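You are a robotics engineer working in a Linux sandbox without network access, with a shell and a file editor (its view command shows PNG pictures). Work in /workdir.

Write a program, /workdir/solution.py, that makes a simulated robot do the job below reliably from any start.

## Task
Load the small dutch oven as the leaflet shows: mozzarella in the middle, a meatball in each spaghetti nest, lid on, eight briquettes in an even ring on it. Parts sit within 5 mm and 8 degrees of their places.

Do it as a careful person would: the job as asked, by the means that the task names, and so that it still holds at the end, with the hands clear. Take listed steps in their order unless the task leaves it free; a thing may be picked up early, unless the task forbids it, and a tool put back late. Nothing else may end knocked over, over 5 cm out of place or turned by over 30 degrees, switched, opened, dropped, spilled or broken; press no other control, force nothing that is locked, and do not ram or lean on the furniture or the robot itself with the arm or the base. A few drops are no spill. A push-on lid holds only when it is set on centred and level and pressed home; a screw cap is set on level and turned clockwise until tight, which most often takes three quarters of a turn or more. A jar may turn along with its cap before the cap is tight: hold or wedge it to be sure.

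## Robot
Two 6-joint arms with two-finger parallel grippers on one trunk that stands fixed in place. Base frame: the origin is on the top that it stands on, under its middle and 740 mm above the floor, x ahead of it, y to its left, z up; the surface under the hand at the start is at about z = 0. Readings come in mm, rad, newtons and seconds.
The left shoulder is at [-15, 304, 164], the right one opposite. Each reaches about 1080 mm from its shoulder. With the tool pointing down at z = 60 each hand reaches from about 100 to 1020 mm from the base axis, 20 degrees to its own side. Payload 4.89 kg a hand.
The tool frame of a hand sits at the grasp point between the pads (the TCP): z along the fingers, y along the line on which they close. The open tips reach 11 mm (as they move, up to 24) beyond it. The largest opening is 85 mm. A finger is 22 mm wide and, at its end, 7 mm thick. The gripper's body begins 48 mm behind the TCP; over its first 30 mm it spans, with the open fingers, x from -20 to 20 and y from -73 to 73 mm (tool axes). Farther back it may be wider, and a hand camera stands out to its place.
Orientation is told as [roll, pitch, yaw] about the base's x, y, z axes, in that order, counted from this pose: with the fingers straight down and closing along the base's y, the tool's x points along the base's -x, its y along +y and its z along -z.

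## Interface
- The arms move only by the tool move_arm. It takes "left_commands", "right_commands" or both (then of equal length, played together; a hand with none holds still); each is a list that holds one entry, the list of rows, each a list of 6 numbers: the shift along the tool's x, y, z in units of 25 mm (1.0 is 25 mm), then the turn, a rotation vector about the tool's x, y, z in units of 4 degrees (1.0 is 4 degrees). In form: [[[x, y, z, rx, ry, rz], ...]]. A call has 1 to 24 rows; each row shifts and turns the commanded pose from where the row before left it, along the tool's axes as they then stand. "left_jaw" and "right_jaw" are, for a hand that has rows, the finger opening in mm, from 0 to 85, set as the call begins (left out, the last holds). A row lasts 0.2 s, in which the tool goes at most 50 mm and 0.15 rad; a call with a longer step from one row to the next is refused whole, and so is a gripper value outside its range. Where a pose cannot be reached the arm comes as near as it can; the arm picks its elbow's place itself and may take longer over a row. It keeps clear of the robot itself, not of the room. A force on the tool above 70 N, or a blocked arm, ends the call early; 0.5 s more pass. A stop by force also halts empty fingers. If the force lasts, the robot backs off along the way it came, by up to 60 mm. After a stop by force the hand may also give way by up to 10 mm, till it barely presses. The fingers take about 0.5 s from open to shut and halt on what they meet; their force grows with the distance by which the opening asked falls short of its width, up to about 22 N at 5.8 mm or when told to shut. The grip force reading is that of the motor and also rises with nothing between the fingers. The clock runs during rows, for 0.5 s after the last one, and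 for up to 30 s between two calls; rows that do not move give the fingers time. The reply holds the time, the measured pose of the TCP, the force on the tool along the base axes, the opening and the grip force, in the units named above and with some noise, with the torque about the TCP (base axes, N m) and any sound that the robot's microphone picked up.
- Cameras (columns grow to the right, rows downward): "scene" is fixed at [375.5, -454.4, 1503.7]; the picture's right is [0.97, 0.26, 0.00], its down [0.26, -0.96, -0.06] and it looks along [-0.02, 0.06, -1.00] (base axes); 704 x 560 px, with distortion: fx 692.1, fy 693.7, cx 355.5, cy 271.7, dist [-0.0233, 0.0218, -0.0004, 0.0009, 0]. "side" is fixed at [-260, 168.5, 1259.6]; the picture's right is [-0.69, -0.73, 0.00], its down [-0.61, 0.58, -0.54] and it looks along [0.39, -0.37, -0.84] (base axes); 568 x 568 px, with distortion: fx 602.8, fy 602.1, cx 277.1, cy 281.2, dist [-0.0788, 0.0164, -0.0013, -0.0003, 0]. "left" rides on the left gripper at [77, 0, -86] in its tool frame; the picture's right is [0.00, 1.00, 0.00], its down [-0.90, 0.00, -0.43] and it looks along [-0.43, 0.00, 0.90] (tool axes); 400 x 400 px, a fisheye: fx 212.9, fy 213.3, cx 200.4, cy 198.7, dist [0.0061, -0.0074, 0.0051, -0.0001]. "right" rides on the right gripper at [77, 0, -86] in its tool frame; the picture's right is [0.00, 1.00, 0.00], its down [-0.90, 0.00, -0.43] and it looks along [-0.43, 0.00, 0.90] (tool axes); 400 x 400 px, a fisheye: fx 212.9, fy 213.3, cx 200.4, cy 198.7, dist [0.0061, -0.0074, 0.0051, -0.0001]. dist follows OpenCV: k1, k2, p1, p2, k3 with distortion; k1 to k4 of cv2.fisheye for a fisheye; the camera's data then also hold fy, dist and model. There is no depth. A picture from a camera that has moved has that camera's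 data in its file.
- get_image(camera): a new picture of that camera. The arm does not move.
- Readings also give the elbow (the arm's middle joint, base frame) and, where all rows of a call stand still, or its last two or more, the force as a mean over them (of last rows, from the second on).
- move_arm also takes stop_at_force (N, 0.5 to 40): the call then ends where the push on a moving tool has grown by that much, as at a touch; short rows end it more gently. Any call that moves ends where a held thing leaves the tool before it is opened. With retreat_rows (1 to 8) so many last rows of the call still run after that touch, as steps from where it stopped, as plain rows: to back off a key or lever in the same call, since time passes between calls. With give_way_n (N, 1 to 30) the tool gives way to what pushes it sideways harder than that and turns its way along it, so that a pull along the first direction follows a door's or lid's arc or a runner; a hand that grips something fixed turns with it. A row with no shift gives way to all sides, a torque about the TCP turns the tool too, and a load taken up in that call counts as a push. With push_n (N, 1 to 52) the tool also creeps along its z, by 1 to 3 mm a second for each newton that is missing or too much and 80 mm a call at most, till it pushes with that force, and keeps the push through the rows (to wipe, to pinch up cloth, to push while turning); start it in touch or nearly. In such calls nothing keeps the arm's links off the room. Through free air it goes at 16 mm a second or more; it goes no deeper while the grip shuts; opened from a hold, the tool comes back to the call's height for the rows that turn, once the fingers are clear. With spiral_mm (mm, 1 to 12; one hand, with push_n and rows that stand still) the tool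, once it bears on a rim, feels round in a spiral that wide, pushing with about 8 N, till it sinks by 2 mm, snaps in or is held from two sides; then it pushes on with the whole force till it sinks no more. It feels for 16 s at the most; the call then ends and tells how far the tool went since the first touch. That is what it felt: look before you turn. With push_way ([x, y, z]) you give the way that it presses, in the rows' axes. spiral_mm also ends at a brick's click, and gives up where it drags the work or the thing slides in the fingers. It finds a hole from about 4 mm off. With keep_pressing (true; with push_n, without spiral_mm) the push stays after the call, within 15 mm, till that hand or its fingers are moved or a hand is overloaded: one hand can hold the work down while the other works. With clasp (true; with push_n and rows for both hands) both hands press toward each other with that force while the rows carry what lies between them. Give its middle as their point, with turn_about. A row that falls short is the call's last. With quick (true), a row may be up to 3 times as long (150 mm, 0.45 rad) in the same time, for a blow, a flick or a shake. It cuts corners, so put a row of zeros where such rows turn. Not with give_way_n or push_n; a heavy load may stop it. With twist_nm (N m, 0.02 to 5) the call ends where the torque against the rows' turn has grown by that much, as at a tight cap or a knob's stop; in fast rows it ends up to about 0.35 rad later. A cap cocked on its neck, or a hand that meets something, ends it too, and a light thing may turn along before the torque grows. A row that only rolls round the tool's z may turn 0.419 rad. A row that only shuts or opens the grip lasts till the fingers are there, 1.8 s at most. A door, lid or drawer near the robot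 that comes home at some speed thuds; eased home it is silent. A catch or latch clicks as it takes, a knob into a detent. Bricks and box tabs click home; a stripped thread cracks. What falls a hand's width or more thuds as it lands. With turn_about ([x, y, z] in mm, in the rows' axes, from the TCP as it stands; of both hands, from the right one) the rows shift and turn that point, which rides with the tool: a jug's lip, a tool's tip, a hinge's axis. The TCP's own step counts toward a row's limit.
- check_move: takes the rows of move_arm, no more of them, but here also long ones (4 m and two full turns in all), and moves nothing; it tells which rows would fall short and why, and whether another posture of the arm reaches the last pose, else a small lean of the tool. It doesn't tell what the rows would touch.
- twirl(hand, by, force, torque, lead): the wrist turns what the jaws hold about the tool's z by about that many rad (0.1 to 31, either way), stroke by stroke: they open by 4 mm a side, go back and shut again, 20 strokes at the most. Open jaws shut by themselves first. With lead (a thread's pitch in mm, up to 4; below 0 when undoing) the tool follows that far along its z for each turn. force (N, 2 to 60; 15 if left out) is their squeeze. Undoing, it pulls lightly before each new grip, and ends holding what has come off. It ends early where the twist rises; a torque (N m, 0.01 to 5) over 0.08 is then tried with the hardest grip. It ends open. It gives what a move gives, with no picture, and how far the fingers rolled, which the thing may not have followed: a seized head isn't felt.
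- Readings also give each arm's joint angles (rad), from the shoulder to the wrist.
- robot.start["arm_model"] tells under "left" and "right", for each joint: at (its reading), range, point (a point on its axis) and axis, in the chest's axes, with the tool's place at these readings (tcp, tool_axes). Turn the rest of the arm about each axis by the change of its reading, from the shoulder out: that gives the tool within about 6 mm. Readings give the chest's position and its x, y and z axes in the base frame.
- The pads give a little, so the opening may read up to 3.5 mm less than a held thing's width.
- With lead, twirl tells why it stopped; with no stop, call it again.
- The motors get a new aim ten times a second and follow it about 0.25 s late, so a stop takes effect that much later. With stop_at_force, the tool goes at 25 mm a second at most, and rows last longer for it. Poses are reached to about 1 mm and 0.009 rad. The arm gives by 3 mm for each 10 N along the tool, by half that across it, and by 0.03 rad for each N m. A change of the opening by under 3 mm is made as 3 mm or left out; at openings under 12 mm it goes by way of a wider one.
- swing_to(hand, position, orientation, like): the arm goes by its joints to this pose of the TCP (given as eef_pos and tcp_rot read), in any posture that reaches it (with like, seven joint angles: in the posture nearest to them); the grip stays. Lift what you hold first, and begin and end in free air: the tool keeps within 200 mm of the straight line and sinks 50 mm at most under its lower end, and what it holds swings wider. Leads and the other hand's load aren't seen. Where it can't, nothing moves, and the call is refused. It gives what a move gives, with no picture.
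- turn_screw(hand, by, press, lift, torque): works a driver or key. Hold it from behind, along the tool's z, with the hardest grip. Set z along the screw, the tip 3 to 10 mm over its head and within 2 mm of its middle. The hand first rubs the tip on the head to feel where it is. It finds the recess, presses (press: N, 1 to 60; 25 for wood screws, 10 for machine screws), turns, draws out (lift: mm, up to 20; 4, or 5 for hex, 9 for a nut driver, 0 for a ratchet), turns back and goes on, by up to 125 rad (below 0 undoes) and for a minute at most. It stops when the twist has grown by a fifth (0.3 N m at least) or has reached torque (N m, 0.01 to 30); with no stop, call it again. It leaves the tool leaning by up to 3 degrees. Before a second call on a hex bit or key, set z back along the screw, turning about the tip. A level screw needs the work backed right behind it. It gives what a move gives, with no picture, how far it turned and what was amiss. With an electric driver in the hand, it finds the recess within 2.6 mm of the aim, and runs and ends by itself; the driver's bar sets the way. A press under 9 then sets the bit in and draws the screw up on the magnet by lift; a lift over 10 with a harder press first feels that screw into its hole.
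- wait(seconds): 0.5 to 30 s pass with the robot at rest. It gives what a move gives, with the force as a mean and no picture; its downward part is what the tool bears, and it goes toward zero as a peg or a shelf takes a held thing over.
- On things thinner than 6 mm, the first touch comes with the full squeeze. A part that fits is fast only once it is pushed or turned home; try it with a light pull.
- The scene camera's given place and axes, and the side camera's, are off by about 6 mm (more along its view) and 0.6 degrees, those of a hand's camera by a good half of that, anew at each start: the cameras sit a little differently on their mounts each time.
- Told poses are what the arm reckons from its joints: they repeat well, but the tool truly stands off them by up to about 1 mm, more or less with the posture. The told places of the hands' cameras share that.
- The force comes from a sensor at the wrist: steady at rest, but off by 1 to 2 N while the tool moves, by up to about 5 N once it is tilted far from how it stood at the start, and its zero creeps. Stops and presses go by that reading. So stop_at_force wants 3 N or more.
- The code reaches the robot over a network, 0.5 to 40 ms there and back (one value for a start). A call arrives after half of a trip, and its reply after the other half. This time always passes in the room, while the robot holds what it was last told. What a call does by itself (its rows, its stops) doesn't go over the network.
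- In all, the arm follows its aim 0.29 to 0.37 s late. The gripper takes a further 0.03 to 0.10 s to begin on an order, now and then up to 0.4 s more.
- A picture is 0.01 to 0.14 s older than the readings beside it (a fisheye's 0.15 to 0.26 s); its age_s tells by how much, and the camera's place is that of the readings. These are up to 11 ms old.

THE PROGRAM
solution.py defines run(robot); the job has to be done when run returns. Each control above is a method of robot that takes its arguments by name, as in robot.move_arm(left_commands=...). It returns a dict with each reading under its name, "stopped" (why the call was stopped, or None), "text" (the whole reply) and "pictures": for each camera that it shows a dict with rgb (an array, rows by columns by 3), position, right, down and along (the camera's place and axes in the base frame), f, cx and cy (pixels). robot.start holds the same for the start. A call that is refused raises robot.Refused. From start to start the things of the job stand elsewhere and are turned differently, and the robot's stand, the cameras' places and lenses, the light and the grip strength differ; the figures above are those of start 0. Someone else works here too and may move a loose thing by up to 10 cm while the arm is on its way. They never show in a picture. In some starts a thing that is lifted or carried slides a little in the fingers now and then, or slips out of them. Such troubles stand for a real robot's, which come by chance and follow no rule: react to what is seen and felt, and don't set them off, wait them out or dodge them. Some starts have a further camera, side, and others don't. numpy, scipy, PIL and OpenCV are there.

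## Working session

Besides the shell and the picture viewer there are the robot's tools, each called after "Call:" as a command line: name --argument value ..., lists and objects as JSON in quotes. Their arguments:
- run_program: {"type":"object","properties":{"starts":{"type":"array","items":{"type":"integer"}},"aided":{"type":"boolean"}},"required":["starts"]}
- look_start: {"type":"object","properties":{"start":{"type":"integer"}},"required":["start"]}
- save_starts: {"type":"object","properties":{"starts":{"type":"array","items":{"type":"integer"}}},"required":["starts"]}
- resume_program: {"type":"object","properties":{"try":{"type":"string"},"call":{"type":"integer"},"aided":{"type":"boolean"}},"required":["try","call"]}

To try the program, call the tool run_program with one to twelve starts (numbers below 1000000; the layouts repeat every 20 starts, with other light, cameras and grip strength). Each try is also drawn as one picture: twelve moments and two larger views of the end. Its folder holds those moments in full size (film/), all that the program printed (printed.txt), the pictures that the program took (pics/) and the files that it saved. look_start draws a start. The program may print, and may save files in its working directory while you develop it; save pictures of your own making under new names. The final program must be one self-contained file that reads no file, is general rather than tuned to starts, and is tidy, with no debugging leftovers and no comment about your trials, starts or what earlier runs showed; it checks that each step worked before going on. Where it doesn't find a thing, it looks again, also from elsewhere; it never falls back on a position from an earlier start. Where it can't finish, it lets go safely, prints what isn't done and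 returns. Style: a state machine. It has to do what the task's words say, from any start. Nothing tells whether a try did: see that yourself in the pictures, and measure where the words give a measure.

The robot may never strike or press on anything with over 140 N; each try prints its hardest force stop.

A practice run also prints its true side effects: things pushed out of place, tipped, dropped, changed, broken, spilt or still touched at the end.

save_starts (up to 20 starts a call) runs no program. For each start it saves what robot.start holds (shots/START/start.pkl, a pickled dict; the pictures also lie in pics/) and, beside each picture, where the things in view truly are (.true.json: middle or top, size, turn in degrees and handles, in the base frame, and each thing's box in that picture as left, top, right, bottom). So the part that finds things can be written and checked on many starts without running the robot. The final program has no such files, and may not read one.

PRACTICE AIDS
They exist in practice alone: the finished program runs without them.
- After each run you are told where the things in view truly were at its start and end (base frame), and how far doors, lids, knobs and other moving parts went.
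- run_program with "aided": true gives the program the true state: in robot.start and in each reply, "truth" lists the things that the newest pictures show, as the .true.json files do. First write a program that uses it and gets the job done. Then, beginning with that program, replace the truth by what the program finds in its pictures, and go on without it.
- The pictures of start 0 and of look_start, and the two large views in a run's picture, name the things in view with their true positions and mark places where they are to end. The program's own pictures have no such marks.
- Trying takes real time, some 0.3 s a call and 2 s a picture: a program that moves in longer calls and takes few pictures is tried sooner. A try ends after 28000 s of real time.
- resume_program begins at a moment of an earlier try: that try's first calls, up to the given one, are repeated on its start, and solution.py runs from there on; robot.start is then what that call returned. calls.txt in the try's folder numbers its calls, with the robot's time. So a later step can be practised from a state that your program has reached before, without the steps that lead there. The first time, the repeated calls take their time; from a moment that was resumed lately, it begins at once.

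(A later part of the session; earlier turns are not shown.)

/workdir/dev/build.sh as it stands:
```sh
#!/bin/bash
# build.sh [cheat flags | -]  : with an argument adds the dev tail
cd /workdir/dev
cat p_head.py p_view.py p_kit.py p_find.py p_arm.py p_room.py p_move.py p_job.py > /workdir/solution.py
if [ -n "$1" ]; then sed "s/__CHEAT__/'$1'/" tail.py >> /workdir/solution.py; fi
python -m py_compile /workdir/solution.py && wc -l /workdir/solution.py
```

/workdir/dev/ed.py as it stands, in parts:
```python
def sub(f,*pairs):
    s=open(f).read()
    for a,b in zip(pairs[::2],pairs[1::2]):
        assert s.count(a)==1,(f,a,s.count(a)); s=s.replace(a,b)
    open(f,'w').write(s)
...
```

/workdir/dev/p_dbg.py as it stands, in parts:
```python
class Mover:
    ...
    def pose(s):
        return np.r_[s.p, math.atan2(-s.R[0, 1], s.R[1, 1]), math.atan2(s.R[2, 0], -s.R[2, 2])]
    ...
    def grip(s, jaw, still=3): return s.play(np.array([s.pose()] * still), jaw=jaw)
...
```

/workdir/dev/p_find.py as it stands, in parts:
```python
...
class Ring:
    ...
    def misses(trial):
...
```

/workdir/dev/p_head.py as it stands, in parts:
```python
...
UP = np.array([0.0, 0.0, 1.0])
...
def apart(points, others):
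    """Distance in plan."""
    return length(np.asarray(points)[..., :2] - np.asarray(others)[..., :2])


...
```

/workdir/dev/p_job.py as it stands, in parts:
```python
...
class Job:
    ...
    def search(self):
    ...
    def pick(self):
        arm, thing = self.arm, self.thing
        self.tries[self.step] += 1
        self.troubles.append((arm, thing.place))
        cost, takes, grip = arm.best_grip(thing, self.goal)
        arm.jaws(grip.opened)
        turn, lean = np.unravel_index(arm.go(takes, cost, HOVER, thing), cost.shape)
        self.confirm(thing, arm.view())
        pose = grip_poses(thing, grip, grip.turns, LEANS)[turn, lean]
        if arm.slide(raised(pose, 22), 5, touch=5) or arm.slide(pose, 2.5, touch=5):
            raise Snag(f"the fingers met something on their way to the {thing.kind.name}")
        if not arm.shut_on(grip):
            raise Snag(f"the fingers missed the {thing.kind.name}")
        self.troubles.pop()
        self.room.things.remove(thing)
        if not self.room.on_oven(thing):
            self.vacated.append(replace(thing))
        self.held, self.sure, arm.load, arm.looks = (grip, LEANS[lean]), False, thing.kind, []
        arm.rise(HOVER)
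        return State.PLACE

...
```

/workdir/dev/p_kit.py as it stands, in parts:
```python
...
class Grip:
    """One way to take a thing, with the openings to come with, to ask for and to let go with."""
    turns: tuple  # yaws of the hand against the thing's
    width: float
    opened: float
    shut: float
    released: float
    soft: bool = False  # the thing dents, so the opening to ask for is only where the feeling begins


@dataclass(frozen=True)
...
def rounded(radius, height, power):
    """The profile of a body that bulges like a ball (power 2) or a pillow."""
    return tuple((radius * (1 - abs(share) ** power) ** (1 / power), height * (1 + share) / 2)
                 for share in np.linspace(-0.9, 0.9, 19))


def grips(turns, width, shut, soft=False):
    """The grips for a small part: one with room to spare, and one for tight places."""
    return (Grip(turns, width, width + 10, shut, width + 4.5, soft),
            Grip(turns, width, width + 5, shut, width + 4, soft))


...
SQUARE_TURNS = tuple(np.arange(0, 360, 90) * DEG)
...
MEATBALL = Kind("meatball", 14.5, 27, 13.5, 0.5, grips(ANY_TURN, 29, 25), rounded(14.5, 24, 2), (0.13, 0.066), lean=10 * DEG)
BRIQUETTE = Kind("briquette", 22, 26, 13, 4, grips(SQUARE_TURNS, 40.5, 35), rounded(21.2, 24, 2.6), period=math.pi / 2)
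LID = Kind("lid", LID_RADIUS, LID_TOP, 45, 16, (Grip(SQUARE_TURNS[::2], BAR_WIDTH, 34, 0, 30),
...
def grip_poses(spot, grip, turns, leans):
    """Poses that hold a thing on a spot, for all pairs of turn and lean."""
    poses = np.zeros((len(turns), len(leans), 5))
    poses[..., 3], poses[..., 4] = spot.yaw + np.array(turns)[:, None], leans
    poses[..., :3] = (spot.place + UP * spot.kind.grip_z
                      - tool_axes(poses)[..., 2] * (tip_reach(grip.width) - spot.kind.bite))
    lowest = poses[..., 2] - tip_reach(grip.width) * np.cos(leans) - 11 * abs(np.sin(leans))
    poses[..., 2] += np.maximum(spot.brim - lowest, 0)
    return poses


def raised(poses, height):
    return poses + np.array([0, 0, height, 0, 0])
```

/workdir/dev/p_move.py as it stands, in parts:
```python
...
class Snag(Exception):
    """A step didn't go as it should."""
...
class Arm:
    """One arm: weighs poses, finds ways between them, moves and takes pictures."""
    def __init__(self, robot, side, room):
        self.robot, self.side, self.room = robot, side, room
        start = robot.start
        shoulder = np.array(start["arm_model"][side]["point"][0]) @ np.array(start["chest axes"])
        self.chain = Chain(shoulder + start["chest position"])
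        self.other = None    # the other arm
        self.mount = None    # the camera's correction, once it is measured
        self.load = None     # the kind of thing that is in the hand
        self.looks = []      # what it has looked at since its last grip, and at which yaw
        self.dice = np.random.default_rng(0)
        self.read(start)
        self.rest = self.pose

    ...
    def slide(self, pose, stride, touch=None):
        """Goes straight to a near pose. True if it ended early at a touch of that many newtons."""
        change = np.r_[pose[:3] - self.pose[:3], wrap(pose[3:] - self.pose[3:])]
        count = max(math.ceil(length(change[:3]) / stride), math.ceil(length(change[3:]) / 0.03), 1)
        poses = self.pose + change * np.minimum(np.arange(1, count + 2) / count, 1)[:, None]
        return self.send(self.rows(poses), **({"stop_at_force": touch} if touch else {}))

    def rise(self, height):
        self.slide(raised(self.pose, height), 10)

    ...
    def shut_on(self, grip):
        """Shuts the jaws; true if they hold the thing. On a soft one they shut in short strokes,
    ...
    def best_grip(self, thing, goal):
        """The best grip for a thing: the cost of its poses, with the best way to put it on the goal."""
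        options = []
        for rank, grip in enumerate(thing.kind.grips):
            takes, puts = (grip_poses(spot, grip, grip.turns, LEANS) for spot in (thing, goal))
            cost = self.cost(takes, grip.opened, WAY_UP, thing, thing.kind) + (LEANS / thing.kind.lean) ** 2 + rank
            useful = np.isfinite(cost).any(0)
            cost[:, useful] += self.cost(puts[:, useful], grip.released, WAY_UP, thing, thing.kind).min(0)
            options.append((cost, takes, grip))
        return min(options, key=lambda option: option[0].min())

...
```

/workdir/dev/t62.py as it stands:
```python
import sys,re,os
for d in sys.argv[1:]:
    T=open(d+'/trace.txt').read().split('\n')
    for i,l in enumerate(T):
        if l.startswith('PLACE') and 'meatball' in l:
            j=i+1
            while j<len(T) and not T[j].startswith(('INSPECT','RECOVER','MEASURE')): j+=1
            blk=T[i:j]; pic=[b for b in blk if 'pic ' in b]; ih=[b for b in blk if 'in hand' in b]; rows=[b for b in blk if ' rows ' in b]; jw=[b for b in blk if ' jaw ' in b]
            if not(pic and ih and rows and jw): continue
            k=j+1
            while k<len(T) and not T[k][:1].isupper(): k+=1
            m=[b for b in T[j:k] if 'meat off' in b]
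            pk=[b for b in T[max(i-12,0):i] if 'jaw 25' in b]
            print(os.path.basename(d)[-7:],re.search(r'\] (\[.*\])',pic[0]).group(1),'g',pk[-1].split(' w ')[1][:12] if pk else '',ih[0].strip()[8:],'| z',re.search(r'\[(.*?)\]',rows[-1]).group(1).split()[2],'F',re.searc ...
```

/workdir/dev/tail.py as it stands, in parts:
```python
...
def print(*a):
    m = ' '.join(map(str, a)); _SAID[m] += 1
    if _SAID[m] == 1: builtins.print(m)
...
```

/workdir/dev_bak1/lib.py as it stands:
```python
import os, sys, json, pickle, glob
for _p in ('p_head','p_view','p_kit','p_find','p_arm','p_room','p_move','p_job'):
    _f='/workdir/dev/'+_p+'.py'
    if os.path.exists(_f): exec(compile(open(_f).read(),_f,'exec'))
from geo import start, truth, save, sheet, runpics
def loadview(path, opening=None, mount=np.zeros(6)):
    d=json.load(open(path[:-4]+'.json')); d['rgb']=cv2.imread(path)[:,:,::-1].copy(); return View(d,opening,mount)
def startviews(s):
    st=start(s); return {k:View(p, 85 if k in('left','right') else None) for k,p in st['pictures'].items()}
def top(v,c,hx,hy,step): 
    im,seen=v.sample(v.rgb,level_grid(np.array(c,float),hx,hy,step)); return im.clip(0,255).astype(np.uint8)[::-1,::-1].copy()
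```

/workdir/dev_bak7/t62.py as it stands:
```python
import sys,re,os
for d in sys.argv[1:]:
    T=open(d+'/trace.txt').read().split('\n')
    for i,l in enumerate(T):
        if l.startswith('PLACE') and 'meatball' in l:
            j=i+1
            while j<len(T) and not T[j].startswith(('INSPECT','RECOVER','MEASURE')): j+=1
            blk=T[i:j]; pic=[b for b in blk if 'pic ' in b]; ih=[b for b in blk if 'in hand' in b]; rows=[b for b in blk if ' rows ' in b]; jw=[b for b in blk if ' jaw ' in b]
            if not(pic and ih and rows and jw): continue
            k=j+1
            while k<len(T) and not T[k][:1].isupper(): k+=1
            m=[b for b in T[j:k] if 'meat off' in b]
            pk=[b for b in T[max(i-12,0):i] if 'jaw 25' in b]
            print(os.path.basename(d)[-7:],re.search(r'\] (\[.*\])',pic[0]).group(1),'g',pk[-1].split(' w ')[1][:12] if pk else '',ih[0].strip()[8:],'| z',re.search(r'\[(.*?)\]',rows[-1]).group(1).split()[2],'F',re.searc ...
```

```bash
cd /workdir/dev; awk '/^APPROACH.*briquette/{c++} c>=2' ../runs/031_start72/trace.txt | head -120 | cut -c1-190
```

```text
APPROACH t=421 call=243 right briquette
    pic 43 call 246 right [ 441.7 -254.4   95.4] [44.9 13. ]
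   thing [ 403.4 -293.3    4. ] q0.92 err [-0.6 -1.3  0. ] y-1
PICK t=427 call=246 right briquette
      247 jaw 50.50 [ 441.7 -254.5   95.5] F [ 1.3 -0.3  0. ] w 50.8 g 0.0  
    pic 44 call 250 right [ 403.9 -291.5   70.7] [-98.5  -6.9]
      251 rows 4 [ 403.6 -290.9   57.9] F [ 1.2 -0.4  0.3] w 50.8 g 0.0  
      252 rows 10 [ 403.4 -291.3   34.7] F [ 1.2 -0.7  0.8] w 50.8 g 0.1  
      253 jaw 35.00 [ 403.3 -291.3   34.7] F [ 0.6 -1.   0.8] w 40.9 g 23.4  
   thing [ 403.1 -293.3    4.3] q0.92 err [-0.9 -1.3  0.3] y-1
PLACE t=442 call=254 right briquette
    pic 45 call 258 right [ 252.5 -504.4  191.1] [90.2 -6.9]
   in hand [ 5.8 -0.4 -0.9] tilt 1 yaw -0
      259 rows 9 [ 252.8 -503.4  152.8] F [ 0.8 -0.1 -0.5] w 40.9 g 23.9  
      260 rows 13 [ 253.  -504.6  140.9] F [0.6 0.1 0.6] w 40.9 g 23.7  
      261 jaw 45.00 [ 253.  -504.6  140.9] F [0.7 0.3 0.5] w 44.8 g 0.0  
INSPECT t=462 call=263 right briquette
    pic 46 call 267 right [ 324.4 -445.6  223.5] [90.  13.1]
    pic 47 call 270 right [ 308.5 -501.7  196.8] [ 0.2 12.9]
   oven [ 324.  -500.9    0. ] 0.2 done 9 cpu 1.0
      lid off goal [-0.5 -1.2  0. ] 1 q1.00 err [-1.6 -0.2  0. ] y0 
      briq off goal [-1. -1.  0.] 0 q1.00 err [-1.5 -1.2  0.2] y1 
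      briq off goal [ 0.  -6.5  0. ] 1 q1.00 err [-0.6 -0.3  0.2] y1 
APPROACH t=473 call=270 right briquette
    pic 48 call 273 right [ 270.8 -439.8  189.8] [74.8 24.7]
   thing [ 252.4 -508.2  110.2] q1.00 err [-0.6 -0.2  0.2] y1
PICK t=477 call=273 right briquette
      274 jaw 45.50 [ 270.8 -439.8  189.7] F [ 1.3 -1.2  0. ] w 45.8 g 0.1  
    pic 49 call 278 right [ 252.8 -510.2  176.4] [91.6 -6.8]
      279 rows 4 [ 253.1 -510.3  163.1] F [ 0.7 -0.6 -0.3] w 45.8 g 0.0  
      280 rows 10 [ 252.3 -510.5  144.1] F [0.2 0.  1.9] w 45.8 g 0.2 stopped in row 10 (right hand): the force on the tool changed by as mu 
   SNAG the fingers met something on their way to the briquette
   thing [ 252.4 -508.2  110.2] q1.00 err [-0.6 -0.2  0.2] y1
RECOVER t=491 call=280 right briquette
      282 jaw 50.80 [ 252.3 -510.5  144. ] F [ 0.9 -0.1  1.1] w 50.8 g 0.1  
INSPECT t=497 call=284 right briquette
    pic 50 call 287 right [ 372.3 -529.4  224.7] [-29.9  13.2]
    pic 51 call 290 right [ 280.9 -550.   196.2] [-60.  13.]
   oven [ 324.2 -501.7    0. ] 0.2 done 9 cpu 1.0
      lid off goal [-0.5 -1.2  0. ] 1 q1.00 err [-1.3 -0.9  0. ] y0 
      briq off goal [-1. -1.  0.] -0 q1.00 err [-1.3 -1.9  0.2] y0 
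      briq off goal [-1.  -6.4  0. ] 1 q1.00 err [-1.3 -0.9  0.2] y1 
APPROACH t=505 call=290 right briquette
    pic 52 call 293 right [ 269.7 -440.9  188.9] [74.8 25.1]
   thing [ 252.5 -508.4  110.2] q1.00 err [-0.5 -0.4  0.2] y1
PICK t=511 call=293 right briquette
      294 jaw 45.50 [ 269.7 -440.9  188.9] F [ 1.7 -1.4 -0.4] w 45.8 g 0.0  
    pic 53 call 298 right [ 253.4 -510.   176.2] [91.4 -7. ]
      299 rows 4 [ 253.  -511.   163.9] F [ 1.1 -0.2  0.5] w 45.8 g 0.0  
      300 rows 10 [ 252.7 -510.6  143.7] F [1.7 0.6 0.4] w 45.5 g 0.1 stopped in row 10 (right hand): the force on the tool changed by as mu 
   SNAG the fingers met something on their way to the briquette
   thing [ 252.5 -508.4  110.2] q1.00 err [-0.5 -0.4  0.2] y1
RECOVER t=524 call=300 right briquette
      302 jaw 50.80 [ 252.6 -510.7  143.8] F [0.8 0.3 0.6] w 50.8 g 0.0  
INSPECT t=530 call=304 right briquette
    pic 54 call 308 right [ 310.7 -526.5  233. ] [-120.    -0.1]
    pic 55 call 311 right [ 290.9 -542.2  197. ] [-45.2  13.1]
   oven [ 324.  -501.5    0. ] 0.2 done 9 cpu 1.0
      lid off goal [-0.5 -1.2  0. ] 1 q1.00 err [-1.5 -0.7  0. ] y0 
      briq off goal [-1.8 -1.7  0. ] 0 q1.00 err [-2.3 -2.4  0.2] y1 
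      briq off goal [-0.4 -6.3  0. ] 1 q1.00 err [-0.9 -0.7  0.2] y1 
APPROACH t=542 call=311 right briquette
    pic 56 call 315 right [ 252.4 -508.   250.7] [165.2 -13.4]
   thing [ 250.8 -507.6  110.2] q1.00 err [-2.2  0.4  0.2] y1
PICK t=549 call=315 right briquette
      316 jaw 45.50 [ 252.4 -508.   250.6] F [ 0.6 -1.6  0.5] w 45.8 g 0.0  
    pic 57 call 320 right [ 251.2 -510.3  177.2] [90.5 -7.2]
      321 rows 4 [ 250.8 -509.5  163.1] F [ 0.6 -0.1  1.2] w 45.8 g 0.0  
      322 rows 10 [ 251.  -509.6  144.7] F [0.4 0.9 1.5] w 45.8 g 0.2 stopped in row 10 (right hand): the force on the tool changed by as mu 
   SNAG the fingers met something on their way to the briquette
   thing [ 250.8 -507.6  110.2] q1.00 err [-2.2  0.4  0.2] y1
RECOVER t=566 call=322 right briquette
      324 jaw 50.80 [ 251.  -509.6  144.7] F [0.1 0.6 0.4] w 50.8 g 0.0  
INSPECT t=572 call=326 right briquette
    pic 58 call 329 right [ 372.1 -473.9  224.1] [29.9 13. ]
    pic 59 call 332 right [ 307.1 -487.6  196.9] [15.1 13.1]
   oven [ 324.4 -501.2    0. ] 0.2 done 9 cpu 1.1
      lid off goal [-0.5 -1.2  0. ] 1 q1.00 err [-1.1 -0.4  0. ] y0 
      briq off goal [-1. -1.  0.] -0 q1.00 err [-1.1 -1.4  0.2] y0 
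      briq off goal [-0.5 -6.2  0. ] 1 q1.00 err [-0.6 -0.3  0.2] y1 
APPROACH t=577 call=332 right briquette
    pic 60 call 335 right [ 252.5 -545.   212.6] [-90.1   0.4]
   thing [ 251.9 -508.7  110.2] q1.00 err [-1.1 -0.7  0.2] y1
PICK t=582 call=335 right briquette
      336 jaw 45.50 [ 252.5 -544.9  212.5] F [ 1.4 -0.4  0.1] w 45.8 g 0.1  
    pic 61 call 340 right [ 251.7 -510.9  177.4] [91.2 -6.7]
      341 rows 4 [ 251.8 -510.9  163.4] F [1.5 0.1 0. ] w 45.8 g 0.0  
      342 rows 10 [ 251.9 -510.8  144.5] F [ 0.6 -0.3  0.5] w 45.8 g 0.0 stopped in row 10 (right hand): the force on the tool changed by as mu 
   SNAG the fingers met something on their way to the briquette
   thing [ 251.9 -508.7  110.2] q1.00 err [-1.1 -0.7  0.2] y1
RECOVER t=596 call=342 right briquette
      344 jaw 50.80 [ 251.9 -510.8  144.5] F [ 0.5  0.  -0.3] w 50.8 g 0.0  
INSPECT t=603 call=346 right briquette
    pic 62 call 349 right [ 309.9 -447.2  223.4] [105.   13.1]
    pic 63 call 352 right [ 252.1 -432.8  184.2] [90.1 24.9]
   oven [ 323.8 -501.1    0. ] 0.2 done 9 cpu 1.1
      lid off goal [-0.5 -1.2  0. ] 1 q1.00 err [-1.7 -0.3  0. ] y0 
      briq off goal [-0.7 -1.1  0. ] 0 q1.00 err [-1.4 -1.4  0.2] y0 
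      briq off goal [ 0.2 -6.4  0. ] 1 q1.00 err [-0.6 -0.3  0.2] y1 
APPROACH t=611 call=352 right briquette
    pic 64 call 357 right [ 253.  -508.   250.4] [164.9 -13.2]
   thing [ 250.7 -507.5  110.2] q1.00 err [-2.3  0.5  0.2] y1
PICK t=625 call=357 right briquette
      358 jaw 45.50 [ 253.  -508.   250.5] F [ 1.  -0.4 -0.4] w 45.8 g 0.1  
    pic 65 call 362 right [ 250.9 -510.5  176.3] [90.9 -7. ]
      363 rows 4 [ 250.8 -510.3  164. ] F [0.3 0.1 0.9] w 45.8 g 0.0  
      364 rows 11 [ 250.8 -509.   144.8] F [ 0.2 -0.1  0.9] w 45.8 g 0.0 stopped in row 11 (right hand): the force on the tool changed by as mu 
   SNAG the fingers met something on their way to the briquette
   thing [ 250.7 -507.5  110.2] q1.00 err [-2.3  0.5  0.2] y1
RECOVER t=642 call=364 right briquette
      366 jaw 50.80 [ 250.7 -508.9  144.8] F [-0.5 -0.3  0.4] w 50.8 g 0.0  
INSPECT t=648 call=368 right briquette
    pic 66 call 372 right [ 338.  -555.6  224.2] [-74.9  12.8]
    pic 67 call 375 right [ 308.9 -502.3  197.9] [-0.5 13. ]
   oven [ 324.2 -501.6    0. ] 0.2 done 9 cpu 1.1
      lid off goal [-0.5 -1.2  0. ] 1 q1.00 err [-1.3 -0.8  0. ] y0 
      briq off goal [-1.  -1.1  0. ] 1 q1.00 err [-1.3 -1.9  0.2] y1 
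      briq off goal [-0.2 -6.   0. ] 1 q1.00 err [-0.5 -0.4  0.2] y1 
APPROACH t=659 call=375 right briquette
    pic 68 call 378 right [ 252.4 -545.1  211.9] [-89.7  -0.1]
```

```bash
cd /workdir/dev; python score.py ../runs/031_start*; python t62.py ../runs/031_start*; python t64.py ../runs/031_start* | head -8
```

```text
031_start65 | 0.0 | 1.7 0.9 1.3 | 1.2 1.5 1.2 | 1.4 | 1.5 2.1 1.7 0.7 1.6 0.3 0.3 1.5 | tilt [0, 0, 90]
031_start70 | 1.0 | 0.7 0.3 1.2 | 1.0 1.5 1.3 | 0.0 | 0.7 0.3 1.0 0.6 2.1 1.0 1.0 0.7 | tilt [0, 0, 0]
031_start72 | 1.4 | 1.0 1.3 1.1 | 2.0 1.5 2.7 | 2.0 | 1.7 8.0 -- -- -- -- -- -- | tilt [0, 0, 0]
031_start74 | 2.0 | 1.7 2.1 2.1 | 2.9 1.3 2.7 | 2.2 | 1.5 2.5 1.2 2.0 1.6 1.0 2.6 1.6 | tilt [0, 0, 0]
031_start75 | 1.0 | 1.6 1.5 0.7 | 2.3 2.3 1.3 | 0.0 | 2.5 1.2 2.0 0.6 0.7 2.1 1.6 0.8 | tilt [0, 0, 30]
031_start77 | 0.0 | 0.7 2.2 1.3 | 2.1 2.3 3.9 | 2.0 | 2.5 3.4 0.3 3.4 1.6 3.0 3.4 2.6 | tilt [0, 0, 0]
meatball off nominal [1.8 2.8 3.4 3.9] off nest [1.2 2.1 2.6 3. ]
start65 [-30.5   7.1] g 29.5 g 15.6  [ 0.3 -0.4 -0.5] tilt 1 | z 84.3 F [ 0.  -1.3  0.3]   |  [-0.  -0.1  0. ]   []
start65 [-75.   14.1] g 28.8 g 13.2  [ 0.9  1.  -0.9] tilt 0 | z 84.1 F [ 0.  -0.2  0.3]   |  [-0.1  0.3  0. ]   []
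start65 [-14.6  13.8] g 28.8 g 10.7  [0.4 0.8 0.1] tilt 90 | z 85.2 F [ 0.6 -2.   0.1]   |  [-0.   0.1  0. ]   []
start70 [-44.9   7.3] g 30.0 g 16.7  [-0.1 -1.2 -0.2] tilt 1 | z 83.9 F [0.6 0.1 0.2]   |  [0.5 0.3 0. ]   []
start70 [-74.7  14.2] g 28.8 g 13.5  [-0.  -1.1  0.3] tilt 0 | z 84.9 F [0.6 0.5 0.4]   |  [-1.3  0.4  0. ]   []
start70 [-60.  -13.9] g 28.3 g 10.6  [-0.1 -0.7  0.1] tilt 0 | z 84.8 F [ 0.4 -0.2  0.8]   |  [0.3 0.3 0. ]   []
start72 [-14.8   7.2] g 28.3 g 15.4  [-0.5  0.4  0.6] tilt 1 | z 83.7 F [1.2 0.8 2.4]   |  [ 0.8 -0.8  0. ]   []
start72 [-0.1 14.3] g 30.1 g 19.0  [-1.1  0.4  1.1] tilt 1 | z 84.3 F [-0.1 -0.7  2.2]   |  [ 0.9 -1.   0. ]   []
start72 [ 0.6 21.1] g 29.0 g 16.0  [-0.1  0.2 -0.2] tilt 0 | z 84.9 F [0.  0.8 1.9]   |  [ 0.5 -0.7  0. ]   []
start74 [-15.    7.3] g 27.6 g 5.3   [0.3 0.1 1.3] tilt 1 | z 83.8 F [-0.7  0.  -0.9]   |  [1.4 0.5 0. ]   []
start74 [0.5 6.8] g 29.3 g 10.2  [1.2 0.  0.3] tilt 0 | z 84. F [-0.7  0.2 -0.6]   |  [1.1 0.5 0. ]   []
start74 [-0.1 14. ] g 28.3 g 6.9   [ 1.6 -0.3 -0.1] tilt 1 | z 84.6 F [-2.   0.  -0.9]   |  [1.1 0.4 0. ]   []
start75 [-15.4  14.1] g 29.6 g 16.9  [0.8 0.5 0.5] tilt 1 | z 85.1 F [1.5 0.6 1.1]   |  [-0.4  0.1  0. ]   []
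start75 [ 90.1 -13.7] g 28.1 g 10.9  [-0.1 -0.5  0.5] tilt 0 | z 85.6 F [1.  0.2 0.1]   |  [-0.4 -0.1  0. ]   []
start75 [-0.7 28.1] g 29.3 g 14.3  [0.2 1.1 0.7] tilt 0 | z 86.2 F [2.8 0.8 1.4]   |  [-0.2 -0.   0. ]   []
start77 [-15.    6.8] g 28.3 g 15.3  [ 0.8  0.5 -0.2] tilt 0 | z 84.5 F [0.1 0.4 0.8]   |  [0.2 0.9 0. ]   []
start77 [ 0.2 14.2] g 29.2 g 18.6  [ 1. -0.  0.] tilt 1 | z 84.5 F [-0.4  0.3  0.7]   |  [0.5 1.1 0. ]   []
start77 [ 0.2 28.3] g 29.2 g 19.5  [-0.   0.5  0.4] tilt 1 | z 85.1 F [-0.8  0.1  0.6]   |  [0.2 1.  0. ]   []
1.3 0.4 meatball 031_start70 83.9 [-45.0, 7.0] 
2.9 1.1 meatball 031_start65 85.2 [-15.0, 14.0] 
3.4 2.4 meatball 031_start65 84.3 [-30.0, 7.0] 
4.4 2.6 meatball 031_start75 86.2 [-1.0, 28.0] 
4.5 2.2 meatball 031_start77 85.1 [0.0, 28.0] 
4.6 2.1 nest 031_start74 65.2 [-0.0, 7.0] 
5.0 3.9 meatball 031_start74 84.0 [0.0, 7.0] 
5.3 2.8 nest 031_start77 64.6 [-0.0, 7.0] /workdir/dev/t62.py:14: SyntaxWarning: invalid escape sequence '\d'
  print(os.path.basename(d)[-7:],re.search(r'\] (\[.*\])',pic[0]).group(1),'g',pk[-1].split(' w ')[1][:12] if pk else '',ih[0].strip()[8:],'| z',re.search(r'\[(.*?)\]',rows[-1]).group(1).split()[2],'F',re.search(r'F (\[.*?\])',rows[-1]).group(1),'T' if 'stopped' in rows[-1] else ' ','|',m[-1].split('goal')[1].split('q')[0] if m else '',re.findall('TILT\d+',m[-1]) if m else '')
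```

```bash
cd /workdir/dev; grep -n "TILT\|tilt 90" ../runs/031_start65/trace.txt | head -5; python - <<'E'
from lib import *
L=pickle.load(open('../runs/031_start65/log.pkl','rb'))
for i,l in enumerate(L[:40]):
    print(i,l['state'],[(t['centre'],t['tilt']) for t in l['truth'] or [] if 'meat' in t['name']])
E
echo; grep -h "in hand" ../runs/0{14,15,25,31}_start*/trace.txt | python -c "
import sys,re,numpy as np
n=0
for l in sys.stdin:
    v=np.array(re.search(r'\[(.*?)\]',l).group(1).split(),float); n+=1
    y=re.search(r'yaw (-?\d+)',l)
    if abs(v).max()>2.6 or (y and abs(int(y.group(1)))>3): print(l.strip())
print(n)"
```

```text
174:   thing [272.4 385.8   4. ] q0.92 err [-0.6 -1.2  5. ] TILT90
181:   thing [272.6 385.8   4.6] q0.92 err [-0.4 -1.2  5.6] TILT90
184:   in hand [0.4 0.8 0.1] tilt 90 
196:      meat off goal [-1.  -0.5  0. ]  q1.00 err [-1.2 -1.5  5.9] TILT90 
0 measure [([206.0, 347.0, 18.0], 0), ([192.0, 289.0, 18.0], 0), ([179.0, 230.0, 18.0], 0)]
1 measure [([206.0, 347.0, 18.0], 0), ([192.0, 289.0, 18.0], 0), ([179.0, 230.0, 18.0], 0)]
2 measure [([206.0, 347.0, 18.0], 0), ([192.0, 289.0, 18.0], 0), ([179.0, 230.0, 18.0], 0)]
3 measure [([206.0, 347.0, 18.0], 0), ([192.0, 289.0, 18.0], 0), ([179.0, 230.0, 18.0], 0)]
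4 inspect [([206.0, 347.0, 18.0], 0), ([192.0, 289.0, 18.0], 0), ([179.0, 230.0, 18.0], 0)]
5 measure [([206.0, 347.0, 18.0], 0), ([192.0, 289.0, 18.0], 0), ([179.0, 230.0, 18.0], 0)]
6 measure [([206.0, 347.0, 18.0], 0), ([192.0, 289.0, 18.0], 0), ([179.0, 230.0, 18.0], 0)]
7 measure [([206.0, 347.0, 18.0], 0), ([192.0, 289.0, 18.0], 0), ([179.0, 230.0, 18.0], 0)]
8 measure [([206.0, 347.0, 18.0], 0), ([192.0, 289.0, 18.0], 0), ([179.0, 230.0, 18.0], 0)]
9 inspect [([206.0, 347.0, 18.0], 0), ([192.0, 289.0, 18.0], 0), ([179.0, 230.0, 18.0], 0)]
10 approach [([206.0, 347.0, 18.0], 0), ([192.0, 289.0, 18.0], 0), ([179.0, 230.0, 18.0], 0)]
11 pick [([206.0, 347.0, 18.0], 0), ([192.0, 289.0, 18.0], 0), ([179.0, 230.0, 18.0], 0)]
12 place [([206.0, 347.0, 18.0], 0), ([192.0, 289.0, 18.0], 0), ([179.0, 230.0, 18.0], 0)]
13 inspect [([206.0, 347.0, 18.0], 0), ([192.0, 289.0, 18.0], 0), ([179.0, 230.0, 18.0], 0)]
14 approach [([206.0, 347.0, 18.0], 0), ([192.0, 289.0, 18.0], 0), ([179.0, 230.0, 18.0], 0)]
15 pick [([206.0, 347.0, 18.0], 0), ([192.0, 289.0, 18.0], 0), ([179.0, 230.0, 18.0], 0)]
16 place [([206.0, 347.0, 18.0], 0), ([192.0, 289.0, 18.0], 0), ([179.0, 230.0, 18.0], 0)]
17 inspect [([206.0, 347.0, 18.0], 0), ([192.0, 289.0, 18.0], 0), ([179.0, 230.0, 18.0], 0)]
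18 approach [([206.0, 347.0, 18.0], 0), ([192.0, 289.0, 18.0], 0), ([179.0, 230.0, 18.0], 0)]
19 pick [([206.0, 347.0, 18.0], 0), ([192.0, 289.0, 18.0], 0), ([179.0, 230.0, 18.0], 0)]
20 place [([206.0, 347.0, 18.0], 0), ([192.0, 289.0, 18.0], 0), ([179.0, 230.0, 18.0], 0)]
21 inspect [([206.0, 347.0, 18.0], 0), ([192.0, 289.0, 18.0], 0), ([179.0, 230.0, 18.0], 0)]
22 approach [([206.0, 347.0, 18.0], 0), ([192.0, 289.0, 18.0], 0), ([179.0, 230.0, 18.0], 0)]
23 pick [([206.0, 347.0, 18.0], 0), ([192.0, 289.0, 18.0], 0), ([179.0, 230.0, 18.0], 0)]
24 place [([206.0, 347.0, 18.0], 0), ([192.0, 289.0, 18.0], 0), ([179.0, 230.0, 18.0], 0)]
25 inspect [([206.0, 347.0, 18.0], 0), ([192.0, 289.0, 18.0], 0), ([179.0, 230.0, 18.0], 0)]
26 approach [([206.0, 347.0, 18.0], 0), ([192.0, 289.0, 18.0], 0), ([179.0, 230.0, 18.0], 0)]
27 pick [([206.0, 347.0, 18.0], 0), ([192.0, 289.0, 18.0], 0), ([179.0, 230.0, 18.0], 0)]
28 place [([206.0, 347.0, 18.0], 0), ([192.0, 289.0, 18.0], 0), ([377.0, 0.0, 147.0], 1)]
29 inspect [([206.0, 347.0, 18.0], 0), ([192.0, 289.0, 18.0], 0), ([378.0, 1.0, 58.0], 0)]
30 approach [([206.0, 347.0, 18.0], 0), ([192.0, 289.0, 18.0], 0), ([378.0, 1.0, 58.0], 0)]
31 pick [([273.0, 387.0, 19.0], 91), ([192.0, 289.0, 18.0], 0), ([378.0, 1.0, 58.0], 0)]
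32 place [([273.0, 387.0, 18.0], 90), ([298.0, 45.0, 148.0], 0), ([378.0, 1.0, 58.0], 0)]
33 inspect [([273.0, 387.0, 18.0], 90), ([298.0, 45.0, 58.0], 0), ([378.0, 1.0, 58.0], 0)]
34 approach [([273.0, 387.0, 18.0], 90), ([298.0, 45.0, 58.0], 0), ([378.0, 1.0, 58.0], 0)]
35 approach [([273.0, 387.0, 18.0], 90), ([298.0, 45.0, 58.0], 0), ([378.0, 1.0, 58.0], 0)]
36 pick [([273.0, 387.0, 18.0], 90), ([298.0, 45.0, 58.0], 0), ([378.0, 1.0, 58.0], 0)]
37 place [([300.0, -45.0, 147.0], 90), ([298.0, 45.0, 58.0], 0), ([378.0, 1.0, 58.0], 0)]
38 inspect [([300.0, -45.0, 58.0], 90), ([298.0, 44.0, 58.0], 0), ([378.0, 1.0, 58.0], 0)]
39 approach [([300.0, -45.0, 58.0], 90), ([298.0, 44.0, 58.0], 0), ([378.0, 1.0, 58.0], 0)]

in hand [2.7 0.4 5.4] tilt 4 yaw -0
in hand [-1.6  0.4  3.4] tilt 1 yaw -0
in hand [-1.3 -0.3  2.7] tilt 0 yaw -0
in hand [0.2 0.1 3.6] tilt 0 yaw 0
in hand [-2.8 -0.1  1.7] tilt 1 yaw 0
in hand [3.1 0.3 0.3] tilt 2 yaw -0
in hand [1.3 0.2 3.3] tilt 0
in hand [0.5 0.4 6.7] tilt 3 yaw 0
in hand [0.4 1.1 6.6] tilt 5 yaw -0
in hand [0.7 0.2 4.3] tilt 0 yaw 0
in hand [2.8 0.3 0.1] tilt 1 yaw 0
in hand [-0.3 -0.2  3.1] tilt 4 yaw 1
in hand [0.7 0.6 4.5] tilt 4 yaw -0
in hand [-5.3  0.5 -0.6] tilt 1 yaw 0
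in hand [-0.9  0.6  3.1] tilt 0 yaw -1
in hand [ 5.8 -0.4 -0.9] tilt 1 yaw -0
in hand [ 0.5 -0.7  3.3] tilt 1
in hand [-2.9 -0.3  2.2] tilt 2 yaw 0
in hand [-0.7 -0.5  2.8] tilt 0
in hand [-3.4  0.1  6.8] tilt 5 yaw 0
576
```

```bash
cd /workdir/dev; for s in 77 74; do echo == $s; awk '/^PLACE.*nest/{c++} c>=3' ../runs/031_start$s/trace.txt | head -42 | cut -c1-170; done
```

```text
== 77
PLACE t=184 call=105 right nest
    pic 19 call 109 right [ 299.9 -545.3  162.2] [-120.2   -0.3]
   in hand [2.3 1.2 0.8] tilt 0 
      110 rows 19 [ 300.2 -545.3   77.6] F [0.1 0.5 0.1] w 48.8 g 7.3  
      111 rows 15 [ 300.3 -545.3   64.9] F [ 0.1 -0.1  0.3] w 48.8 g 6.9 stopped in row 15 (right hand): the force on the tool changed by as mu 
      112 jaw 57.50 [ 300.3 -545.3   64.8] F [0.1 0.1 0.1] w 58.4 g 0.0  
INSPECT t=206 call=114 right nest
    pic 20 call 117 right [ 340.8 -554.9  146.8] [-75.  13.]
    pic 21 call 120 right [ 328.9 -497.6  120.2] [60.  12.9]
   oven [ 326.6 -500.6    0. ] -0.1 done 3 cpu 0.7
      mozz off goal [-0.3 -0.   0. ]  q1.00 err [ 1.3 -0.6  0.4] 
      nest off goal [ 0.8 -0.7  0. ]  q1.00 err [ 1.4 -1.   0.4] 
      nest off goal [-0.3 -0.1  0. ]  q1.00 err [ 0.7 -0.8  0.4] 
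      nest off goal [2.9 2.3 0. ]  q1.00 err [1.3 0.5 0.4] 
APPROACH t=214 call=120 right nest
    pic 22 call 124 right [ 330.9 -591.2  126. ] [-59.9  13. ]
   thing [ 302.9 -544.5   33.4] q0.95 err [ 0.9 -0.5  0.4]
PICK t=222 call=124 right nest
      125 jaw 63.00 [ 330.9 -591.2  126. ] F [-0.5  0.   0.3] w 63.2 g 0.1  
    pic 23 call 128 right [ 306.2 -541.8   98.6] [44.8 20.8]
      129 rows 4 [ 306.6 -540.7   87.7] F [0.1 0.6 0.4] w 63.2 g 0.1  
      130 rows 10 [ 306.6 -540.8   65.6] F [-0.5  0.5  0. ] w 63.2 g 0.1  
      131 jaw 47.00 [ 306.9 -540.8   66.1] F [-1.   0.2  2.4] w 50.1 g 11.3  
   thing [ 302.9 -544.2   34.7] q0.95 err [ 0.9 -0.2  1.7]
PLACE t=238 call=132 right nest
    pic 24 call 135 right [ 304.3 -542.   159.4] [45.1 21.1]
   in hand [-0.7 -0.5  2.8] tilt 0 
      136 rows 18 [ 304.  -543.1   76.1] F [-0.5  0.8  0. ] w 50.1 g 11.3  
      137 rows 14 [ 304.  -542.8   66.2] F [0.4 0.9 1.2] w 50.1 g 11.2 stopped in row 12 (right hand): the force on the tool changed by as mu 
      138 jaw 57.50 [ 303.9 -542.8   66.1] F [0.1 0.3 0.8] w 57.2 g 0.1  
INSPECT t=253 call=140 right nest
    pic 25 call 143 right [ 355.5 -452.2  147.6] [60.  12.8]
   oven [ 326.5 -499.9    0. ] -0.1 done 4 cpu 0.6
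      mozz off goal [-0.  -0.1  0. ]  q1.00 err [ 1.5 -0.1  0.4] 
      nest off goal [ 1.1 -0.6  0. ]  q0.95 err [ 1.5 -0.2  0.4] 
      nest off goal [ 0.9 -1.2  0. ]  q1.00 err [1.2 0.6 0.4] 
      nest off goal [-0.1 -0.1  0. ]  q0.85 err [ 0.7 -0.1  0.4] 
APPROACH t=255 call=143 right meatball
    pic 26 call 146 right [ 204.9 -166.    95.7] [30.5 13.4]
   thing [ 157.6 -193.1    4. ] q1.00 err [ 1.6 -0.1  0. ]
PICK t=262 call=146 right meatball
      147 jaw 39.00 [ 205.  -166.    95.7] F [-0.2  0.2 -0.2] w 39.3 g 0.1  
== 74
PLACE t=194 call=117 right nest
    pic 20 call 121 right [ 300.5 -545.1  161.2] [60.4  0.3]
   in hand [-1.3  0.2 -0.2] tilt 2 
      122 rows 18 [ 301.  -545.    76.4] F [-0.2 -0.3 -0.2] w 49.6 g 6.0  
      123 rows 14 [ 301.  -544.8   64.9] F [ 0.4  0.  -0.2] w 49.6 g 6.4  
      124 jaw 57.50 [ 301.  -544.7   64.9] F [ 0.  -0.3 -0.2] w 57.2 g 0.1  
INSPECT t=215 call=126 right nest
    pic 21 call 129 right [ 326.1 -444.3  147.4] [89.9 13.2]
    pic 22 call 132 right [ 327.7 -496.5  120.1] [60.3 12.8]
   oven [ 326.2 -499.7    0. ] 0.1 done 3 cpu 0.7
      mozz off goal [ 1.7 -0.2  0. ]  q1.00 err [0.9 0.1 0.4] 
      nest off goal [1.7 0.1 0. ]  q0.92 err [1.2 0.5 0.4] 
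      nest off goal [1.8 0.9 0. ]  q1.00 err [ 1.8 -0.5  0.4] 
      nest off goal [3.2 2.  0. ]  q1.00 err [ 1.4 -0.   0.4] 
APPROACH t=220 call=132 right nest
    pic 23 call 135 right [ 343.  -582.5  126. ] [-45.1  12.9]
   thing [ 303.  -543.6   33.4] q1.00 err [ 1.  -0.6  0.4]
PICK t=226 call=135 right nest
      136 jaw 63.00 [ 343.  -582.5  126. ] F [-1.1 -0.1 -0.3] w 63.3 g 0.1  
    pic 24 call 139 right [ 306.  -540.4   98.7] [45.1 20.6]
      140 rows 4 [ 306.3 -540.4   86.3] F [-2.4 -0.4 -0.3] w 63.3 g 0.1  
      141 rows 10 [ 307.3 -540.1   65.4] F [-2.5 -0.3 -0.3] w 63.3 g 0.1  
      142 jaw 47.00 [ 307.2 -539.6   65.8] F [-3.2  0.   2.2] w 49.6 g 6.5  
   thing [ 303.  -543.5   34.1] q1.00 err [ 1.  -0.5  1.1]
PLACE t=241 call=143 right nest
    pic 25 call 146 right [ 303.  -541.9  159.4] [45.1 21. ]
   in hand [ 0.5 -0.7  3.3] tilt 1 
      147 rows 18 [ 303.8 -541.4   75.4] F [-2.4  0.6 -0.8] w 49.2 g 5.9  
      148 rows 14 [ 304.  -541.    65.8] F [-2.2  0.3 -0.1] w 49.2 g 6.3 stopped in row 14 (right hand): the force on the tool changed by as mu 
      149 jaw 57.50 [ 304.  -541.    65.7] F [-2.5 -0.3 -0.8] w 58.0 g 0.0  
INSPECT t=256 call=151 right nest
    pic 26 call 154 right [ 354.5 -451.4  146.5] [60.  13.1]
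   oven [ 326.8 -499.7    0. ] 0.1 done 4 cpu 0.5
      mozz off goal [ 1.4 -0.4  0. ]  q0.95 err [ 1.2 -0.1  0.4] 
      nest off goal [1.6 0.  0. ]  q0.90 err [1.7 0.4 0.4] 
      nest off goal [1.5 0.7 0. ]  q0.95 err [ 2.1 -0.7  0.4] 
      nest off goal [ 0.8 -0.8  0. ]  q0.93 err [2.5 0.2 0.4] 
APPROACH t=258 call=154 right meatball
    pic 27 call 157 right [ 189.7 -146.6   96.6] [74.6 13. ]
   thing [ 174.6 -200.     4. ] q1.00 err [ 1.6 -0.   0. ]
PICK t=266 call=157 right meatball
      158 jaw 39.00 [ 189.8 -146.6   96.6] F [-0.6 -0.2 -0.4] w 39.1 g 0.1  
```

```bash
cd /workdir/dev; grep -h "SNAG" ../runs/0{14,15,25,31}_start*/trace.txt | sort | uniq -c | sort -rn | cut -c1-170; grep -l "left the tool\|no longer" ../runs/0{14,15,25,31}_start*/trace.txt; ls -d ../runs/0{14,15,25,31}_start* | wc -l; cat ed.py
```

```text
     25    SNAG the fingers missed the mozzarella
      9    SNAG stopped in row 4 (left hand): the held thing left the tool; the commanded pose is now the measured one
      8    SNAG the fingers met something on their way to the briquette
      7    SNAG the mozzarella is no longer in the hand
      6    SNAG stopped in row 4 (right hand): the held thing left the tool; the commanded pose is now the measured one
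      3    SNAG the nest isn't where it was
      3    SNAG the meatball isn't where it was
      2    SNAG the lid isn't where it was
      1    SNAG the fingers met something on their way to the nest
      1    SNAG the briquette met something above its place
      1    SNAG stopped in row 6 (right hand): the held thing left the tool; the commanded pose is now the measured one
      1    SNAG stopped in row 5 (right hand): the held thing left the tool; the commanded pose is now the measured one
      1    SNAG stopped in row 5 (left hand): the held thing left the tool; the commanded pose is now the measured one
../runs/014_start36/trace.txt
../runs/014_start39/trace.txt
../runs/015_start41/trace.txt
../runs/015_start43/trace.txt
../runs/015_start44/trace.txt
../runs/015_start45/trace.txt
../runs/015_start46/trace.txt
../runs/015_start49/trace.txt
../runs/015_start51/trace.txt
../runs/015_start53/trace.txt
../runs/015_start59/trace.txt
../runs/025_start45/trace.txt
../runs/025_start46/trace.txt
40
def sub(f,*pairs):
    s=open(f).read()
    for a,b in zip(pairs[::2],pairs[1::2]):
        assert s.count(a)==1,(f,a,s.count(a)); s=s.replace(a,b)
    open(f,'w').write(s)
def between(f,a,b):
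    s=open(f).read(); i=s.index(a); return s[i:s.index(b,i)]
```

```bash
cd /workdir/dev; python - <<'E'
from ed import *
sub('p_kit.py',
'''    soft: bool = False  # the thing dents, so the opening to ask for is only where the feeling begins
''','''    soft: bool = False  # the thing dents, so the opening to ask for is only where the feeling begins
    higher: float = 0.0  # it holds the thing this much above the usual point
''',
'''def grips(turns, width, shut, soft=False):
    """The grips for a small part: one with room to spare, and one for tight places."""
    return (Grip(turns, width, width + 10, shut, width + 4.5, soft),
            Grip(turns, width, width + 5, shut, width + 4, soft))
''','''def grips(turns, width, shut, soft=False, higher=0.0):
    """The grips for a small part: one with room to spare, one for tight places and,
    if the part can be held higher up, one that clears a rim."""
    tight = Grip(turns, width, width + 5, shut, width + 4, soft)
    return (replace(tight, opened=width + 10, released=width + 4.5), tight) + (replace(tight, higher=higher),) * (higher > 0)
''',
'grips(SQUARE_TURNS, 40.5, 35), rounded(21.2, 24, 2.6), period=math.pi / 2)','grips(SQUARE_TURNS, 40.5, 35, higher=3.5), rounded(21.2, 24, 2.6),\n                 period=math.pi / 2)',
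'(spot.place + UP * spot.kind.grip_z\n','(spot.place + UP * (spot.kind.grip_z + grip.higher)\n')
sub('p_move.py',
'''        self.dice =''','''        self.misses = []     # the poses in which a grip has failed
        self.dice =''',
'''            useful = np.isfinite(cost).any(0)
''','''            cost += sum(2 * (apart(takes, miss) < 20) * np.cos(takes[..., 3] - miss[3]) ** 2 for miss in self.misses)
            useful = np.isfinite(cost).any(0)
''')
sub('p_job.py',
'''        if arm.slide(raised(pose, 22), 5, touch=5) or arm.slide(pose, 2.5, touch=5):
            raise Snag(f"the fingers met something on their way to the {thing.kind.name}")
        if not arm.shut_on(grip):
            raise Snag(f"the fingers missed the {thing.kind.name}")
        self.troubles.pop()
''','''        arm.misses.append(pose)
        if arm.slide(raised(pose, 22), 5, touch=5) or arm.slide(pose, 2.5, touch=5):
            if arm.pose[2] - pose[2] > 5:
                raise Snag(f"the fingers met something on their way to the {thing.kind.name}")
            arm.rise(1)
        if not arm.shut_on(grip):
            raise Snag(f"the fingers missed the {thing.kind.name}")
        self.troubles.pop()
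        arm.misses.pop()
''')
E
./build.sh -; sed -n 1,12p ../runs/031_start72/calls.txt | cut -c1-150; grep -n "^ *26[0-4]\b" ../runs/031_start72/calls.txt | cut -c1-200
```

```text
1713 /workdir/solution.py
1 0.6 s check_move
2 6.3 s move_arm
3 7.5 s move_arm
4 7.6 s check_move
5 9.5 s move_arm
6 9.5 s get_image
7 9.7 s check_move
8 14.0 s move_arm
9 14.0 s get_image
10 14.3 s check_move
11 16.1 s move_arm
12 16.2 s get_image
260:260 457.1 s move_arm
261:261 458.5 s move_arm
262:262 460.4 s move_arm
263:263 462.1 s move_arm
264:264 462.4 s check_move
```

```bash
cd /workdir/dev; grep -n "higher\|misses" p_kit.py p_move.py p_job.py | cut -c1-170; ./build.sh -
```

```text
p_kit.py:12:    higher: float = 0.0  # it holds the thing this much above the usual point
p_kit.py:35:def grips(turns, width, shut, soft=False, higher=0.0):
p_kit.py:37:    if the part can be held higher up, one that clears a rim."""
p_kit.py:39:    return (replace(tight, opened=width + 10, released=width + 4.5), tight) + (replace(tight, higher=higher),) * (higher > 0)
p_kit.py:48:BRIQUETTE = Kind("briquette", 22, 26, 13, 4, grips(SQUARE_TURNS, 40.5, 35, higher=3.5), rounded(21.2, 24, 2.6),
p_kit.py:82:    poses[..., :3] = (spot.place + UP * (spot.kind.grip_z + grip.higher)
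p_move.py:27:        self.misses = []     # the poses in which a grip has failed
p_move.py:243:            cost += sum(2 * (apart(takes, miss) < 20) * np.cos(takes[..., 3] - miss[3]) ** 2 for miss in self.misses)
p_job.py:225:        arm.misses.append(pose)
p_job.py:233:        arm.misses.pop()
1713 /workdir/solution.py
```

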